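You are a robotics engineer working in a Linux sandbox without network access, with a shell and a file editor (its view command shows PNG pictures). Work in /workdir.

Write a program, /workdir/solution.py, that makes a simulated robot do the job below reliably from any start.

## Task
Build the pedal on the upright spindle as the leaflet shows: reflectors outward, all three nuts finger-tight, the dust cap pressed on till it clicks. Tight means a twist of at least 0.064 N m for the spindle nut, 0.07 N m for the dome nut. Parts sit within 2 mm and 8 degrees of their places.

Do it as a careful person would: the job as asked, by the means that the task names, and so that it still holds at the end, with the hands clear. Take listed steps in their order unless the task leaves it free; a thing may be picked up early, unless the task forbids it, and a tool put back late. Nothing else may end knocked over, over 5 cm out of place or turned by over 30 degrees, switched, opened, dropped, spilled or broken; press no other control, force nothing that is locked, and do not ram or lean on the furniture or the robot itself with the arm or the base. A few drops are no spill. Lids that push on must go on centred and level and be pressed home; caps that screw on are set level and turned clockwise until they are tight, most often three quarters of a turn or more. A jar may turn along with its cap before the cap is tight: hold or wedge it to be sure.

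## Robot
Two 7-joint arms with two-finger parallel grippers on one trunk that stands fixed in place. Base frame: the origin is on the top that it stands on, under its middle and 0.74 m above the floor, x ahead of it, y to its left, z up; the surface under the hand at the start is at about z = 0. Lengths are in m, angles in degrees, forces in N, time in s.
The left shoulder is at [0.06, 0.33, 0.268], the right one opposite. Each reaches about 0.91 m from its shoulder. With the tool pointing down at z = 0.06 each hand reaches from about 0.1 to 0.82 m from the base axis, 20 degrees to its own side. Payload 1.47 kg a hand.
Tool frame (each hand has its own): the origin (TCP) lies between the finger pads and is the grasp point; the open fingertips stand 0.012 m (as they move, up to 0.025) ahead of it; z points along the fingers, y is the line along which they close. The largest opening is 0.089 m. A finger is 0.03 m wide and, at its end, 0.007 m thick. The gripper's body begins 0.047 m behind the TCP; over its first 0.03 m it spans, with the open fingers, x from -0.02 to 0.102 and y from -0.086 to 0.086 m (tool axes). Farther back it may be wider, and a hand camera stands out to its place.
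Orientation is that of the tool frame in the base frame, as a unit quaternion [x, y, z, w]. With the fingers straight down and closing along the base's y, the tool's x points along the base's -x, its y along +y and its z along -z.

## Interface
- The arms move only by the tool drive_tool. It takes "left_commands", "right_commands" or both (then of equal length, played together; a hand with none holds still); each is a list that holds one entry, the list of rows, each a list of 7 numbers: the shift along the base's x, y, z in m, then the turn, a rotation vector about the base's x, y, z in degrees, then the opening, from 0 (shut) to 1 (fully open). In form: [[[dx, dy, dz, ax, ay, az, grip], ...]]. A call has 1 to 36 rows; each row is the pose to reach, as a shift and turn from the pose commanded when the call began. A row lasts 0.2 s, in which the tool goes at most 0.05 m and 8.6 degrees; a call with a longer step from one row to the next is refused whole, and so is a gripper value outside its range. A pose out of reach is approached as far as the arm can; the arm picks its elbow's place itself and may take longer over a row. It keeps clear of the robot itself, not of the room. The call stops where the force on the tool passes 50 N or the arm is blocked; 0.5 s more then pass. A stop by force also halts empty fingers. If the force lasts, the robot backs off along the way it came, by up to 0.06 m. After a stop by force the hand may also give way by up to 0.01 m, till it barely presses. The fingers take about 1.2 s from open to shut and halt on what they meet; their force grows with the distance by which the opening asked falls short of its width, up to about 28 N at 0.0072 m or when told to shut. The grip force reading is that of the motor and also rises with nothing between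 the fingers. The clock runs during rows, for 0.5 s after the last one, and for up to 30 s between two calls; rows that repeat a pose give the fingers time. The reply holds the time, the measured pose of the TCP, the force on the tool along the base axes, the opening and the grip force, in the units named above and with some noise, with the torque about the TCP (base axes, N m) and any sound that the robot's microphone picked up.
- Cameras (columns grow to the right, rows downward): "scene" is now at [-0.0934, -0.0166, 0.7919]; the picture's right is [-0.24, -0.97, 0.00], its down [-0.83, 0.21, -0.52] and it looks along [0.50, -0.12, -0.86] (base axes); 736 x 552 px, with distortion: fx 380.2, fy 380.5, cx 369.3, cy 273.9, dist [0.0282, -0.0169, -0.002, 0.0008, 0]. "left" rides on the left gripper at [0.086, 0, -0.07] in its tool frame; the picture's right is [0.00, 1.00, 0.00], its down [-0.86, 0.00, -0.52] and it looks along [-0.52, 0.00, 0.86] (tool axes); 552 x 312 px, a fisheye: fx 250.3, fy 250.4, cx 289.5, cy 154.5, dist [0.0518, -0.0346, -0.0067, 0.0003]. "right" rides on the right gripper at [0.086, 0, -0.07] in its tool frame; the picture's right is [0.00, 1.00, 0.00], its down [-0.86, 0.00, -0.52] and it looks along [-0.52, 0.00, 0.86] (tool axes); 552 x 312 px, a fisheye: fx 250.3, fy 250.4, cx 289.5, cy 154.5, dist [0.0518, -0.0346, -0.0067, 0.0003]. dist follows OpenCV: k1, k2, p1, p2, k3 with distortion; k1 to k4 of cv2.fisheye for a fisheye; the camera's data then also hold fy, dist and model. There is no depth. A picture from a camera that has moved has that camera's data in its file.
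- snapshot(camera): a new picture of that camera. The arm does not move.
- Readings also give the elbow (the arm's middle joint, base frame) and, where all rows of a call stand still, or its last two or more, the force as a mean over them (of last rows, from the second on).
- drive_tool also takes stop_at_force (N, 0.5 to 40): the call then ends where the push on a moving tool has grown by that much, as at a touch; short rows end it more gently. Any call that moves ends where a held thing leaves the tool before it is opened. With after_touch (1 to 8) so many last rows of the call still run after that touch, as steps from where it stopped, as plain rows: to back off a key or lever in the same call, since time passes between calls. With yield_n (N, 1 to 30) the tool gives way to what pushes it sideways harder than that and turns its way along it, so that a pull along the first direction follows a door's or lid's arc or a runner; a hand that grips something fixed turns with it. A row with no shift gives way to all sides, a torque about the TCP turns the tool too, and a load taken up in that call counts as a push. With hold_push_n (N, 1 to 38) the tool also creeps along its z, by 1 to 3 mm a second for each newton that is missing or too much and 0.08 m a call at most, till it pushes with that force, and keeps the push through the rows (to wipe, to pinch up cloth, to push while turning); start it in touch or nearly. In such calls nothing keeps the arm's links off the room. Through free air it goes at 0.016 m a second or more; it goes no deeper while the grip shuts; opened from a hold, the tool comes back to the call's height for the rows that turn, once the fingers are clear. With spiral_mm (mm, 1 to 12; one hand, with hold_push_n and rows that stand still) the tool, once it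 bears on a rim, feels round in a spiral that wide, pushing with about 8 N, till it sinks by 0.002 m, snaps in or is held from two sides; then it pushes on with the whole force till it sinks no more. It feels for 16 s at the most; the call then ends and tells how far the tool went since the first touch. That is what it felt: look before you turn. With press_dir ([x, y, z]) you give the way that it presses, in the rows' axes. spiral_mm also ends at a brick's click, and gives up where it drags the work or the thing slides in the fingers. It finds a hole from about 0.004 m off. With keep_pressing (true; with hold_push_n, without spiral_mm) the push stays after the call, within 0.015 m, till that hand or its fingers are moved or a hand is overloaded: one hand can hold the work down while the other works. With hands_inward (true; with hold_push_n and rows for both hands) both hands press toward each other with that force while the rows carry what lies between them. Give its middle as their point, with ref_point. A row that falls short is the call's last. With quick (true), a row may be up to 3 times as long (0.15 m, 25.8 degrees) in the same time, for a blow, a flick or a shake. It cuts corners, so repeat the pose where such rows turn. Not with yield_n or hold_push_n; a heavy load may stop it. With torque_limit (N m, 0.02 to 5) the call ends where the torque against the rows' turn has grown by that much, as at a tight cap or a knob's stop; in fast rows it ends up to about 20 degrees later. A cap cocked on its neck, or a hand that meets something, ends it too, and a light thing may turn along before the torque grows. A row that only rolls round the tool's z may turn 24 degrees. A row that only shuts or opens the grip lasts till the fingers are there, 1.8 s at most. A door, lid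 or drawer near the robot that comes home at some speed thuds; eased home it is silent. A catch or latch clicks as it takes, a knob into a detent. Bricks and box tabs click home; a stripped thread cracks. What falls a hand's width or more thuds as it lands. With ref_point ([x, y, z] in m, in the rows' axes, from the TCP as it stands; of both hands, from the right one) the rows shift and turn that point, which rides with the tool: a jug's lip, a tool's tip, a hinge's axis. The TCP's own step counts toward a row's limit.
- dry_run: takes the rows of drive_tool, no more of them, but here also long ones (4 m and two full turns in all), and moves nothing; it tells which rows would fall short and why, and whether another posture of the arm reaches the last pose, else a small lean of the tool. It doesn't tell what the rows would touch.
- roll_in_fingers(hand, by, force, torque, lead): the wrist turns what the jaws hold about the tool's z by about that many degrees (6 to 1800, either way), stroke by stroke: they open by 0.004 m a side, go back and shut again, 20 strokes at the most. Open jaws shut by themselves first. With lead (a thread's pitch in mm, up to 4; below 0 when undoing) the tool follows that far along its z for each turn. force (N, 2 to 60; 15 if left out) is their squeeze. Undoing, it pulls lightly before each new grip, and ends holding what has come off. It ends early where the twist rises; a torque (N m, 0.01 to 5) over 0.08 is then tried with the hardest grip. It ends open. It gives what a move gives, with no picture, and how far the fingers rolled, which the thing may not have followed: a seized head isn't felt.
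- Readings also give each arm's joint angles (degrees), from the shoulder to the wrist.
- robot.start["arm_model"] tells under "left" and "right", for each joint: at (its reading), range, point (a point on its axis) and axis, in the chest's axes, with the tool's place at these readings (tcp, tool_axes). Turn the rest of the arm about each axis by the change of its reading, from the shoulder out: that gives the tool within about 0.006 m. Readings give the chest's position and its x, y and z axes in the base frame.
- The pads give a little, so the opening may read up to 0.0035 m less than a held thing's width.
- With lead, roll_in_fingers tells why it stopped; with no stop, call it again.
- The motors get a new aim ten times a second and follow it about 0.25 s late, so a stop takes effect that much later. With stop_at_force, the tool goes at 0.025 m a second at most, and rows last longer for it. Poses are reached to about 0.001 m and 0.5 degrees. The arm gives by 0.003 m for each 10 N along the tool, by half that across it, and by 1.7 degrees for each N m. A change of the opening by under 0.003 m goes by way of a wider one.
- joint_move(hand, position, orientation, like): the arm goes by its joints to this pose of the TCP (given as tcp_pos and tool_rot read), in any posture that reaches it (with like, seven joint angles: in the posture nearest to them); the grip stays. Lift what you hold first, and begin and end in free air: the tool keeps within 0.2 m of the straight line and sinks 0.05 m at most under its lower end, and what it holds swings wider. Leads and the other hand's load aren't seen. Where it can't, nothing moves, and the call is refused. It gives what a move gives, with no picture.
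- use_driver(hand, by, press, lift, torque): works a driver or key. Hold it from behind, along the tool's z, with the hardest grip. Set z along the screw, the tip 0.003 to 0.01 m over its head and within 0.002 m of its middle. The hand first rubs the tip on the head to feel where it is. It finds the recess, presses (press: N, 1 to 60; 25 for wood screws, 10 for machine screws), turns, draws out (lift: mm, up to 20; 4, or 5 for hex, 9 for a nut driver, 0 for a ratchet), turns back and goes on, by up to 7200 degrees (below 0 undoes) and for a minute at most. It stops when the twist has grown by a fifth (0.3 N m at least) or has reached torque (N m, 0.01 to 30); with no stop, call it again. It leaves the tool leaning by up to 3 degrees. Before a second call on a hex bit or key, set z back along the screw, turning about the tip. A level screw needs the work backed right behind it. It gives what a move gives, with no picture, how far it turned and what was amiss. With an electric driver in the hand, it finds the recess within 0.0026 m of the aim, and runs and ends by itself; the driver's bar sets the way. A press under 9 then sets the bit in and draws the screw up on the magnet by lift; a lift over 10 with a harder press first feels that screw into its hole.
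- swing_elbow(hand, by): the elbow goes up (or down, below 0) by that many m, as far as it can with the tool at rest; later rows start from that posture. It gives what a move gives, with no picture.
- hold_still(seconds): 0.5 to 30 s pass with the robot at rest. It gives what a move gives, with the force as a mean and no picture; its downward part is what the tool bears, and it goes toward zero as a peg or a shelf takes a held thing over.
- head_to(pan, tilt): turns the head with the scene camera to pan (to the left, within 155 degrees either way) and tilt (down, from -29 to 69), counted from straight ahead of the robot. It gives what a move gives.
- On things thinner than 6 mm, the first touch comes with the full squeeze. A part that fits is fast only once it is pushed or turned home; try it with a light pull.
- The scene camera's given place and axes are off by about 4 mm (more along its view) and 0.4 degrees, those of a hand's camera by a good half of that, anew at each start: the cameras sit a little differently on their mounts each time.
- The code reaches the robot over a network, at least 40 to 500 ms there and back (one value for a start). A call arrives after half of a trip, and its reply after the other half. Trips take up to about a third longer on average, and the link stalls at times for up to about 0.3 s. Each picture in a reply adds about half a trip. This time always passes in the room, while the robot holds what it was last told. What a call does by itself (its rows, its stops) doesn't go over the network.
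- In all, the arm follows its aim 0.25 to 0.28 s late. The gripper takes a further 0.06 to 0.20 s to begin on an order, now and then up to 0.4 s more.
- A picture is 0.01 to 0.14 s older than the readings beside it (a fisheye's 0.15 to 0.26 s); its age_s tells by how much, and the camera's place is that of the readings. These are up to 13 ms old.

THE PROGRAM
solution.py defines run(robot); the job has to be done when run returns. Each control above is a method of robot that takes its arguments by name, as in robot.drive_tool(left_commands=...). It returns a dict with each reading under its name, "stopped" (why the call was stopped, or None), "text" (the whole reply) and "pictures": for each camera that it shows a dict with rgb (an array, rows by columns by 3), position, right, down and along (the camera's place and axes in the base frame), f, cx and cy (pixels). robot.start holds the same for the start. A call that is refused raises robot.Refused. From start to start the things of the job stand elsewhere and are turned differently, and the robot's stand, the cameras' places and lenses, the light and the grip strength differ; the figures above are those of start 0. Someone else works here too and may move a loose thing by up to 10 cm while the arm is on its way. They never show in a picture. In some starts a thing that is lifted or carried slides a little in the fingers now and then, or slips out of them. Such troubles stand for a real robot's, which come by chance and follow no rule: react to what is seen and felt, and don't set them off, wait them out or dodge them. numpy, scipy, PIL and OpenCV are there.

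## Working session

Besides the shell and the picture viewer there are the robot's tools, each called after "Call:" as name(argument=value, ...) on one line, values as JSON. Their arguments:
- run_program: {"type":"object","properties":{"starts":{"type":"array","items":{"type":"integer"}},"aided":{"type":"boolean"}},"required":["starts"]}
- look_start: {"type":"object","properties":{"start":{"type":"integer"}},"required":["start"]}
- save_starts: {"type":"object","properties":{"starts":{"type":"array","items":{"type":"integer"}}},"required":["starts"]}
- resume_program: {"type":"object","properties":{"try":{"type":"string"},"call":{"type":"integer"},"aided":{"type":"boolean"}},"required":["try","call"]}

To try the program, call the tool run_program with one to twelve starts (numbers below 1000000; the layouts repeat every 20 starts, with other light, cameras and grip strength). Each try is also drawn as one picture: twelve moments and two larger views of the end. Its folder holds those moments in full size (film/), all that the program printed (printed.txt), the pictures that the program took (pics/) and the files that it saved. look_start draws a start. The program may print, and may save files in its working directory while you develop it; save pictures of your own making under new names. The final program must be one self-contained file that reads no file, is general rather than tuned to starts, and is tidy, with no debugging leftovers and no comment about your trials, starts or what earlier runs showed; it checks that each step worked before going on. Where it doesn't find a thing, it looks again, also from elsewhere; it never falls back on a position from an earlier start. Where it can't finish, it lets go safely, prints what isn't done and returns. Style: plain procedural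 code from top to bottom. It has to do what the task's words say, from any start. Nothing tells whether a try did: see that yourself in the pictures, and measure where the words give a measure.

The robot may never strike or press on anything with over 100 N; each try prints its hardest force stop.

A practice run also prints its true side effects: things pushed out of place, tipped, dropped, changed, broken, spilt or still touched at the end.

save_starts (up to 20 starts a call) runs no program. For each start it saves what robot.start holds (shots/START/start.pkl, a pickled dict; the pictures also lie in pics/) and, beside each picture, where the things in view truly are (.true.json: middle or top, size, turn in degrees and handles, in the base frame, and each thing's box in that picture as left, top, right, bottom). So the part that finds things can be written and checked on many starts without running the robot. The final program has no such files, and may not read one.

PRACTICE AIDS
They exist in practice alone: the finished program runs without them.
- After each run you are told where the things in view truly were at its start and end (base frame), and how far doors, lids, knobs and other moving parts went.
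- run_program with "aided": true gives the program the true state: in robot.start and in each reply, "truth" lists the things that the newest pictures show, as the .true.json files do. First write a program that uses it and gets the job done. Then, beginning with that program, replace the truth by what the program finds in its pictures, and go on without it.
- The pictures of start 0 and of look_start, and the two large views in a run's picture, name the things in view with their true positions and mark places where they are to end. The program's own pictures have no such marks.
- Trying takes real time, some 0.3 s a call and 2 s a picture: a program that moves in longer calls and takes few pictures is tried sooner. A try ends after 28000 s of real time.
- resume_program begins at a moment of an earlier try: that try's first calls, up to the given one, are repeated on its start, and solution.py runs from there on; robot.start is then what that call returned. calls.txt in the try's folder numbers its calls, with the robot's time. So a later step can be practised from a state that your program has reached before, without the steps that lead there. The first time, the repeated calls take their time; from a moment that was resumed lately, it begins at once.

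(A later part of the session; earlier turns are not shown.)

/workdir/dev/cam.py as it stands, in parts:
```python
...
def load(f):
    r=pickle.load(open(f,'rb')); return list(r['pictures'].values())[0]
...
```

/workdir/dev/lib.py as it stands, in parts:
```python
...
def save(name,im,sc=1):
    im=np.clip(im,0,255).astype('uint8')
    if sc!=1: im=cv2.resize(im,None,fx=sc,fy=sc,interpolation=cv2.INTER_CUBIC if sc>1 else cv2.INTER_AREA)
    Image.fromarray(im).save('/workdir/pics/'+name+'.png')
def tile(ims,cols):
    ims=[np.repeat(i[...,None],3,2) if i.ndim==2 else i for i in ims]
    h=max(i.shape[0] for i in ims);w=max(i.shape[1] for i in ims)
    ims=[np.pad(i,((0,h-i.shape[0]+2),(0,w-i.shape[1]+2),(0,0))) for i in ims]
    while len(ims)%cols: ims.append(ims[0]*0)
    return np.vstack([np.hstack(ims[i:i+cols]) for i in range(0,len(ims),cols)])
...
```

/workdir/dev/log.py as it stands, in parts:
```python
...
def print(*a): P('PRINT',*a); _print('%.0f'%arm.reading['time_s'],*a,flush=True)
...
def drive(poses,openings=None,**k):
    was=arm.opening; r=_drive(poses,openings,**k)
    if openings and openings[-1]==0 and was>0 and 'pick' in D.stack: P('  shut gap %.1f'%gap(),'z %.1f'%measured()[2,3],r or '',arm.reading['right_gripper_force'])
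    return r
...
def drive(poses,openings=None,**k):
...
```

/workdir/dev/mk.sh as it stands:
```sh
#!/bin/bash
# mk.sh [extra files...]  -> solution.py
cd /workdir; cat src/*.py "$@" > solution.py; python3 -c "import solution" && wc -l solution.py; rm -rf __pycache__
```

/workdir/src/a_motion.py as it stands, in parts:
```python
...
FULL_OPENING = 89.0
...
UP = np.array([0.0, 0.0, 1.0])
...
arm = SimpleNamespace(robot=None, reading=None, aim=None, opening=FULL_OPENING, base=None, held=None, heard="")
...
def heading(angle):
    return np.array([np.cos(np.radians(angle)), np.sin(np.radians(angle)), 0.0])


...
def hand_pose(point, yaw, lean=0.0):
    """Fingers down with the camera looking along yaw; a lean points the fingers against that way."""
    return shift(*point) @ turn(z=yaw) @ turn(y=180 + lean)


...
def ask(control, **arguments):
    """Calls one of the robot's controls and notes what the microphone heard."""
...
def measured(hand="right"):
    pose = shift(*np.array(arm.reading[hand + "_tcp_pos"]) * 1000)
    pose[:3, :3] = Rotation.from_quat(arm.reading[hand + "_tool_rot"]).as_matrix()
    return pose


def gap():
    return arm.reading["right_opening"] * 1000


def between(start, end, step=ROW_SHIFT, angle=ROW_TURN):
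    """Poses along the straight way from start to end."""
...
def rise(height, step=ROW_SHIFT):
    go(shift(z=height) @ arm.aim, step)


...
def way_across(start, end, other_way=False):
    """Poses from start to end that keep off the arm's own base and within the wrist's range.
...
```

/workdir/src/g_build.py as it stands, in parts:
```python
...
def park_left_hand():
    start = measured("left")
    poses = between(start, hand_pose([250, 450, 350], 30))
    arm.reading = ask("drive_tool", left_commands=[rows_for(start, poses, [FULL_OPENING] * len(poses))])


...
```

```bash
cd /workdir && cat src/a_motion.py
```

```text
"""Builds the block pedal on its spindle with the right hand and that hand's camera.

Lengths are in mm and angles in degrees; they are converted where the robot is called.
A pose is a 4 x 4 matrix in the base frame.
"""
from contextlib import suppress
from functools import lru_cache
from itertools import islice, product
from types import SimpleNamespace

import cv2
import numpy as np
from scipy import ndimage
from scipy.spatial import ConvexHull
from scipy.spatial.transform import Rotation

FULL_OPENING = 89.0
ROW_SHIFT, ROW_TURN, ROW_ROLL, MAX_ROWS = 45.0, 8.3, 22.0, 36
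UP = np.array([0.0, 0.0, 1.0])
FREE_HEIGHT = 300.0

FELL_SHORT = "the hand fell short"

# aim and opening are what the hand was last told; held is the part that it carries.
arm = SimpleNamespace(robot=None, reading=None, aim=None, opening=FULL_OPENING, base=None, held=None, heard="")


class Trouble(Exception):
    """A step did not work."""


class Dropped(Trouble):
    """The held part has left the fingers."""


class NoWayIn(Trouble):
    """The held part doesn't go onto or into its place."""


class Missing(Trouble):
    """A thing is nowhere to be seen."""


# ---------------------------------------------------------------- poses

def shift(x=0.0, y=0.0, z=0.0):
    pose = np.eye(4)
    pose[:3, 3] = x, y, z
    return pose


def turn(x=0.0, y=0.0, z=0.0):
    """The pose of a rotation vector."""
    pose = np.eye(4)
    pose[:3, :3] = Rotation.from_rotvec([x, y, z], degrees=True).as_matrix()
    return pose


def apply(pose, points):
    return np.asarray(points, float) @ pose[:3, :3].T + pose[:3, 3]


def inverse(pose):
    return np.linalg.inv(pose)


def wrap(angle, period=360.0):
    return (angle + period / 2) % period - period / 2


def bearing(vector):
    return np.degrees(np.arctan2(vector[1], vector[0]))


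def heading(angle):
    return np.array([np.cos(np.radians(angle)), np.sin(np.radians(angle)), 0.0])


def turn_between(start, end):
    return Rotation.from_matrix(end[:3, :3] @ start[:3, :3].T).as_rotvec(degrees=True)


def hand_pose(point, yaw, lean=0.0):
    """Fingers down with the camera looking along yaw; a lean points the fingers against that way."""
    return shift(*point) @ turn(z=yaw) @ turn(y=180 + lean)


def hand_yaw(pose):
    return bearing(pose[:3, 1]) - 90


def hand_lean(pose):
    return np.degrees(np.arctan2(-pose[:3, 2] @ heading(hand_yaw(pose)), -pose[2, 2]))


def about(point, move):
    """The move made about a point instead of the origin."""
    return shift(*point) @ move @ shift(*-np.asarray(point, float))


# ---------------------------------------------------------------- moving the hand

def ask(control, **arguments):
    """Calls one of the robot's controls and notes what the microphone heard."""
    try:
        reply = getattr(arm.robot, control)(**arguments)
    except arm.robot.Refused as why:
        raise Trouble(f"the robot refused a call ({why})") from why
    arm.heard += reply.get("heard") or ""
    return reply


def measured(hand="right"):
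    pose = shift(*np.array(arm.reading[hand + "_tcp_pos"]) * 1000)
    pose[:3, :3] = Rotation.from_quat(arm.reading[hand + "_tool_rot"]).as_matrix()
    return pose


def gap():
    return arm.reading["right_opening"] * 1000


def between(start, end, step=ROW_SHIFT, angle=ROW_TURN):
    """Poses along the straight way from start to end."""
    way, spin = end[:3, 3] - start[:3, 3], turn_between(start, end)
    count = int(max(1, np.ceil(np.linalg.norm(way) / step), np.ceil(np.linalg.norm(spin) / angle)))
    poses = []
    for part in np.arange(1, count + 1) / count:
        pose = turn(*spin * part) @ start
        pose[:3, 3] = start[:3, 3] + way * part
        poses.append(pose)
    return poses


def through(start, poses):
    """The poses, with more between those that are too far apart for one row."""
    return [pose for ends in zip([start] + poses, poses) for pose in between(*ends)]


def rows_for(start, poses, openings):
    """The robot's rows for the poses; their rotation vectors grow on past half a turn."""
    rows, spin = [], np.zeros(3)
    for pose, opening in zip(poses, openings):
        short = turn_between(start, pose)
        long = short * (1 - 360 / max(np.linalg.norm(short), 1e-6))
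        spin = long if np.linalg.norm(spin) > 90 and long @ spin > 0 else short
        rows.append([*(pose - start)[:3, 3] / 1000, *spin, np.clip(opening / FULL_OPENING, 0, 1)])
    return np.array(rows).tolist()


def check_grip():
    part = arm.held
    if part and (gap() < max(part.gap - 2.5, 0.4 * part.gap, part.grip.opening + 0.8)
                 or "left the tool" in (arm.reading["stopped"] or "")):
        arm.held = None
        raise Dropped(f"the {part.kind.name} slipped out of the fingers")


def nearest_on(path, pose):
    """The pose, moved onto the nearest point of a path of poses."""
    points = np.array([step[:3, 3] for step in path])
    ways = np.diff(points, axis=0)
    parts = (((pose[:3, 3] - points[:-1]) * ways).sum(1) / ((ways ** 2).sum(1) + 1e-9)).clip(0, 1)
    misses = points[:-1] + ways * parts[:, None] - pose[:3, 3]
    miss = min(misses, key=np.linalg.norm)
    return shift(*miss) @ pose if np.linalg.norm(miss) < 2.5 else pose


def drive(poses, openings=None, **options):
    """Plays the poses, one a row; returns why it stopped, or None."""
    openings = [arm.opening] * len(poses) if openings is None else openings
    first = 0
    while first < len(poses):
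        last = first + 1
        while (last < min(len(poses), first + MAX_ROWS)
               and np.linalg.norm(turn_between(arm.aim, poses[last])) < 170):
            last += 1
        path = [arm.aim] + poses[first:last]
        rows = rows_for(arm.aim, path[1:], openings[first:last])
        arm.reading = ask("drive_tool", right_commands=[rows], **options)
        arm.aim, arm.opening, first = path[-1], openings[last - 1], last
        now, stop = measured(), arm.reading["stopped"]
        miss = now[:3, 3] - arm.aim[:3, 3]
        if "hold_push_n" in options:
            arm.aim = shift(z=miss[2]) @ arm.aim if not stop else now
        elif stop:
            arm.aim = nearest_on(path, now)
        elif np.linalg.norm(miss) > 6 or np.linalg.norm(turn_between(now, arm.aim)) > 3:
            arm.aim, stop = now, FELL_SHORT
        elif not options and np.linalg.norm((path[-1] - path[0])[:3, 3]) > 5:
            # The joints move in small steps, so a small miss tells only a little about where the aim truly is.
            trust = np.where(np.abs(miss) > 1.8, 0.8, 0.2)
            arm.aim = shift(*trust * miss) @ turn(*0.3 * turn_between(arm.aim, now)) @ arm.aim
        check_grip()
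        if stop:
            return stop
    return None


def go(pose, step=ROW_SHIFT, **options):
    """Straight to the pose, through what should be free air."""
    stop = drive(between(arm.aim, pose, step), **options)
    if stop == FELL_SHORT and np.linalg.norm(arm.reading["right_ft_force"]) < 5:
        stop = drive(between(arm.aim, pose, step), **options)
    if stop:
        raise Trouble(stop)


def rise(height, step=ROW_SHIFT):
    go(shift(z=height) @ arm.aim, step)


def set_opening(opening):
    return drive([arm.aim], [opening])


def settle(goal, point, tolerance):
    """Goes to the goal and nudges the aim until a point of the tool frame is truly over or under its place there."""
    go(goal, 20)
    for _ in range(12):
        miss = (apply(goal, point) - apply(measured(), point)) * [1, 1, 0]
        if np.linalg.norm(miss) < tolerance:
            break
        go(shift(*0.7 * miss) @ arm.aim)


def feel_down(depth, force=4.0, step=4.0):
    """Lowers the hand by at most that depth; tells whether it touched something."""
    return drive(between(arm.aim, shift(z=-depth) @ arm.aim, step), stop_at_force=force) is not None


def press(force, rows):
    """Pushes down with that force, as far as it goes."""
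    drive([arm.aim] * rows, hold_push_n=force, press_dir=[0, 0, -1])


def ease_off(height):
    """Rises after a push, which leaves the aim deeper than the hand."""
    drive([shift(z=z) @ arm.aim for z in [*np.arange(1.5, min(height, 9), 1.5), *np.arange(9, height, 10), height]])


def unwind():
    """Takes the hand far from everything, where the arm goes into its usual posture by its joints; returns the way back."""
    low, outward = arm.aim, bearing(arm.aim[:3, 3] - arm.base)
    above = shift(z=max(0.0, FREE_HEIGHT - low[2, 3])) @ low
    go(above)
    go(shift(*arm.base + 330 * heading(outward) + 400 * UP - low[:3, 3]) @ low)
    usual = [outward, -15, 0, 120, 0, 70, arm.reading["right_joint angles"][6]]
    with suppress(Trouble):
        arm.reading = ask("joint_move", hand="right", position=(arm.aim[:3, 3] / 1000).tolist(),
                          orientation=Rotation.from_matrix(arm.aim[:3, :3]).as_quat().tolist(), like=list(map(float, usual)))
    return [above, low]


def tidy_posture():
    """Brings the elbow back over the arm and unwinds the shoulder; both stray as the hand moves about."""
    elbow = np.array(arm.reading["right_elbow"]) * 1000 - arm.base
    if abs(arm.reading["right_joint angles"][2]) > 80:
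        for pose in unwind():
            go(pose)
    elif abs(elbow @ heading(bearing(arm.aim[:3, 3] - arm.base) + 90)) > 120:
        with suppress(Trouble):
            arm.reading = ask("swing_elbow", hand="right", by=0.3)


def straighten_up():
    """Gets the arm out of a posture from which it finds no way on."""
    unwind()
    go(hand_pose(arm.aim[:3, 3], hand_yaw(arm.aim)))
    unwind()


def wrist_roll_at(pose):
    """The last joint's reading to be expected there, within half a turn of its middle."""
    now = measured()
    swing = wrap(bearing(pose[:3, 3] - arm.base) - bearing(now[:3, 3] - arm.base))
    return wrap(arm.reading["right_joint angles"][6] + swing - hand_yaw(pose) + hand_yaw(now))


def way_across(start, end, other_way=False):
    """Poses from start to end that keep off the arm's own base and within the wrist's range.

    Near the ends of that range, the wrist may get there by turning the other way round.
    """
    ends = [pose[:3, 3] - arm.base for pose in (start, end)]
    swing = wrap(bearing(ends[1]) - bearing(ends[0]))
    roll = wrist_roll_at(end)
    spin = swing - roll + wrist_roll_at(start) + other_way * np.copysign(360, roll)
    leans = hand_lean(start), hand_lean(end)
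    radii = [np.hypot(*point[:2]) for point in ends]
    length = np.linalg.norm([np.radians(swing) * max(radii), radii[1] - radii[0], ends[1][2] - ends[0][2]])
    count = int(max(1, np.ceil(length / 40), np.ceil(np.hypot(spin, leans[1] - leans[0]) / 8)))
    poses = []
    for part in np.arange(1, count) / count:
        point = heading(bearing(ends[0]) + swing * part) * (radii[0] + (radii[1] - radii[0]) * part)
        point[2] = ends[0][2] + (ends[1][2] - ends[0][2]) * part
        poses.append(hand_pose(arm.base + point, hand_yaw(start) + spin * part,
                               leans[0] + (leans[1] - leans[0]) * part))
    return through(start, poses + [end])
```

```bash
cd /workdir && cat > dev/x_faces.py <<'E'


import pickle
def run(robot):
    arm.robot, arm.reading, arm.held = robot, robot.start, None
    arm.aim, arm.opening = measured(), FULL_OPENING
    arm.base = np.array(robot.start["arm_model"]["right"]["point"][0]) * 1000
    park_left_hand()
    out=[]
    def shot(pose):
        print(drive(between(arm.aim,pose),stop_at_force=10)); drive([arm.aim]*2)
        out.append((ask("snapshot", camera="right")["pictures"]["right"], measured(), gap()))
    c=np.array([283.,-369,0])
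    for yaw in (4,184):
        drive(way_across(arm.aim,hand_pose(c+heading(yaw)*50+UP*280,yaw)))
        shot(hand_pose(c+heading(yaw)*50+UP*120,yaw,-25))
        shot(hand_pose(c+heading(yaw)*50+UP*70,yaw,-25))
        shot(hand_pose(c+heading(yaw)*65+UP*70,yaw,-25))
        rise(200)
    drive(way_across(arm.aim,hand_pose([450,-171,300],0)))
    for y in (-250,-171,-90):
        shot(hand_pose([500,y,240],0,-20))
    pickle.dump(out,open('faces.pkl','wb'))
E
dev/mk.sh dev/x_faces.py
```

```text
2421 solution.py
```

Call:
run_program(starts=[104], aided=true)

```text
start 104: the program ran to its end; ended at 63 s after 35 calls; force stops 0; side effects: none; picture: runs/042_start104/film.png
truly, at the start (base frame, m): large bearing middle [0.286, 0.009, 0.025], turned -90.0 degrees; pedal barrel middle [0.421, -0.196, 0.042], turned -92.0 degrees; small bearing middle [0.286, -0.059, 0.025], turned -90.0 degrees; brass washer middle [0.346, 0.009, 0.023], turned -90.0 degrees; pedal end plate middle [0.228, -0.341, 0.019], turned -86.0 degrees; rubber tread middle [0.471, -0.417, 0.031], turned 33.0 degrees; amber reflector middle [0.283, -0.369, 0.041], turned 4.0 degrees; rubber tread middle [0.252, -0.18, 0.031], turned -49.0 degrees; amber reflector middle [0.279, -0.305, 0.041], turned 4.0 degrees; spindle nut middle [0.346, -0.059, 0.025], turned -90.0 degrees; dust cap middle [0.173, -0.103, 0.01], turned 151.0 degrees; dome nut middle [0.319, -0.123, 0.007], turned 27.0 degrees; dome nut middle [0.185, -0.175, 0.007], turned 55.0 degrees; spoke guard middle [0.451, 0.11, 0.077], turned -90.0 degrees; shiny twenty-eight-tooth sprocket middle [0.403, 0.11, 0.065], turned -90.0 degrees; peg board middle [0.259, -0.339, 0.012], turned -86.0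 degrees
truly, at the end (base frame, m): large bearing middle [0.286, 0.009, 0.025], turned -90.0 degrees; pedal barrel middle [0.421, -0.196, 0.042], turned -92.0 degrees; small bearing middle [0.286, -0.059, 0.025], turned -90.0 degrees; brass washer middle [0.346, 0.009, 0.023], turned -90.0 degrees; pedal end plate middle [0.228, -0.341, 0.019], turned -86.0 degrees; rubber tread middle [0.471, -0.417, 0.031], turned 33.0 degrees; amber reflector middle [0.283, -0.369, 0.041], turned 4.0 degrees; rubber tread middle [0.252, -0.18, 0.031], turned -49.0 degrees; amber reflector middle [0.279, -0.305, 0.041], turned 4.0 degrees; spindle nut middle [0.346, -0.059, 0.025], turned -90.0 degrees; dust cap middle [0.173, -0.103, 0.01], turned 151.0 degrees; dome nut middle [0.319, -0.123, 0.007], turned 27.0 degrees; dome nut middle [0.185, -0.175, 0.007], turned 55.0 degrees; leaflet middle [0.596, -0.171, 0.133], turned -92.0 degrees; spoke guard middle [0.451, 0.11, 0.077], turned -90.0 degrees; peg board middle [0.358, -0.025, 0.019], turned -90.0 degrees
the hand fell short
the hand fell short
the hand fell short
None
None
None
None
None
None
```

```bash
cd /workdir && export OMP_NUM_THREADS=1 && dev/mk.sh && cat > dev/t104.py <<'E'
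exec(open('/workdir/dev/lib.py').read())
o=pickle.load(open('runs/042_start104/faces.pkl','rb'))
save('pv',tile([p['rgb'] for p,_,_ in o],3))
E
python3 dev/t104.py
```

```text
2398 solution.py
```

View /workdir/pics/pv.png

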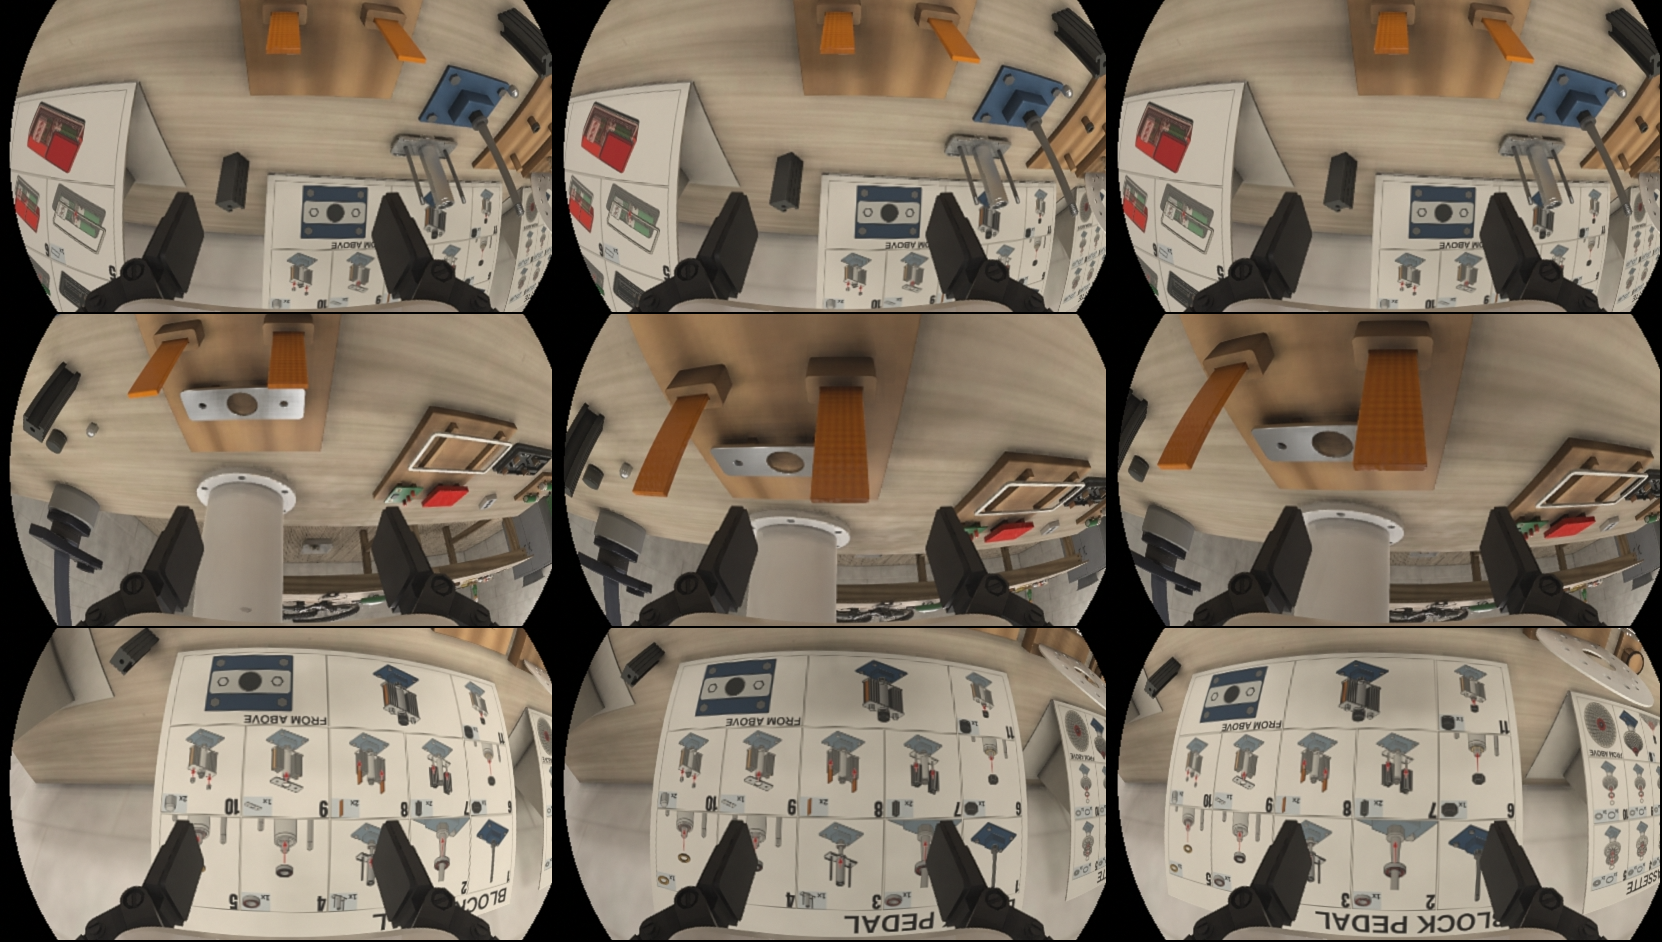

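```bash
cd /workdir && sed -i 's/c=np.array(\[283.,-369,0\])/c=np.array([396.,-372,0])/; s/for yaw in (4,184)/for yaw in (0,180)/; /450,-171,300/d; /for y in (-250/d; /500,y,240/d' dev/x_faces.py && dev/mk.sh dev/x_faces.py
```

```text
2418 solution.py
```

Call:
run_program(starts=[112], aided=true)

```text
start 112: the program ran to its end; ended at 43 s after 24 calls; force stops 0; side effects: none; picture: runs/043_start112/film.png
truly, at the start (base frame, m): large bearing middle [0.286, 0.009, 0.025], turned -90.0 degrees; pedal barrel middle [0.158, -0.063, 0.042], turned 132.0 degrees; small bearing middle [0.286, -0.059, 0.025], turned -90.0 degrees; brass washer middle [0.346, 0.009, 0.023], turned -90.0 degrees; pedal end plate middle [0.342, -0.34, 0.019], turned -90.0 degrees; rubber tread middle [0.177, -0.261, 0.031], turned 90.0 degrees; amber reflector middle [0.396, -0.372, 0.041], turned 0.0 degrees; rubber tread middle [0.287, -0.448, 0.031], turned -154.0 degrees; amber reflector middle [0.396, -0.308, 0.041], turned 0.0 degrees; spindle nut middle [0.346, -0.059, 0.025], turned -90.0 degrees; dust cap middle [0.195, -0.14, 0.01], turned 86.0 degrees; dome nut middle [0.194, -0.207, 0.007], turned 44.0 degrees; dome nut middle [0.25, -0.19, 0.007], turned -24.0 degrees; spoke guard middle [0.451, 0.11, 0.077], turned -90.0 degrees; shiny twenty-eight-tooth sprocket middle [0.403, 0.11, 0.065], turned -90.0 degrees; shiny sixteen-tooth sprocket middle [0.354, 0.11, 0.041], turned -90.0 degrees
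truly, at the end (base frame, m): large bearing middle [0.286, 0.009, 0.025], turned -90.0 degrees; pedal barrel middle [0.158, -0.063, 0.042], turned 132.0 degrees; small bearing middle [0.286, -0.059, 0.025], turned -90.0 degrees; brass washer middle [0.346, 0.009, 0.023], turned -90.0 degrees; pedal end plate middle [0.342, -0.34, 0.019], turned -90.0 degrees; rubber tread middle [0.177, -0.261, 0.031], turned 90.0 degrees; amber reflector middle [0.396, -0.372, 0.041], turned 0.0 degrees; rubber tread middle [0.287, -0.448, 0.031], turned -154.0 degrees; amber reflector middle [0.396, -0.308, 0.041], turned 0.0 degrees; spindle nut middle [0.346, -0.059, 0.025], turned -90.0 degrees; dust cap middle [0.195, -0.14, 0.01], turned 86.0 degrees; dome nut middle [0.194, -0.207, 0.007], turned 44.0 degrees; dome nut middle [0.25, -0.19, 0.007], turned -24.0 degrees; peg board middle [0.374, -0.34, 0.012], turned -90.0 degrees; white seal middle [0.184, -0.555, 0.019], turned -90.0 degrees; lockring middle [0.253, 0.4, 0.007], turned -90.0 degrees
None
None
None
None
None
None
```

```bash
cd /workdir && export OMP_NUM_THREADS=1 && dev/mk.sh && cat > dev/t104.py <<'E'
exec(open('/workdir/dev/lib.py').read())
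o=pickle.load(open('runs/043_start112/faces.pkl','rb'))
save('pv',tile([cv2.resize(p['rgb'][:230,190:380].astype(float)*1.5,None,fx=2.4,fy=2.4,interpolation=cv2.INTER_CUBIC) for p,_,_ in o],3))
E
python3 dev/t104.py
```

```text
2398 solution.py
```

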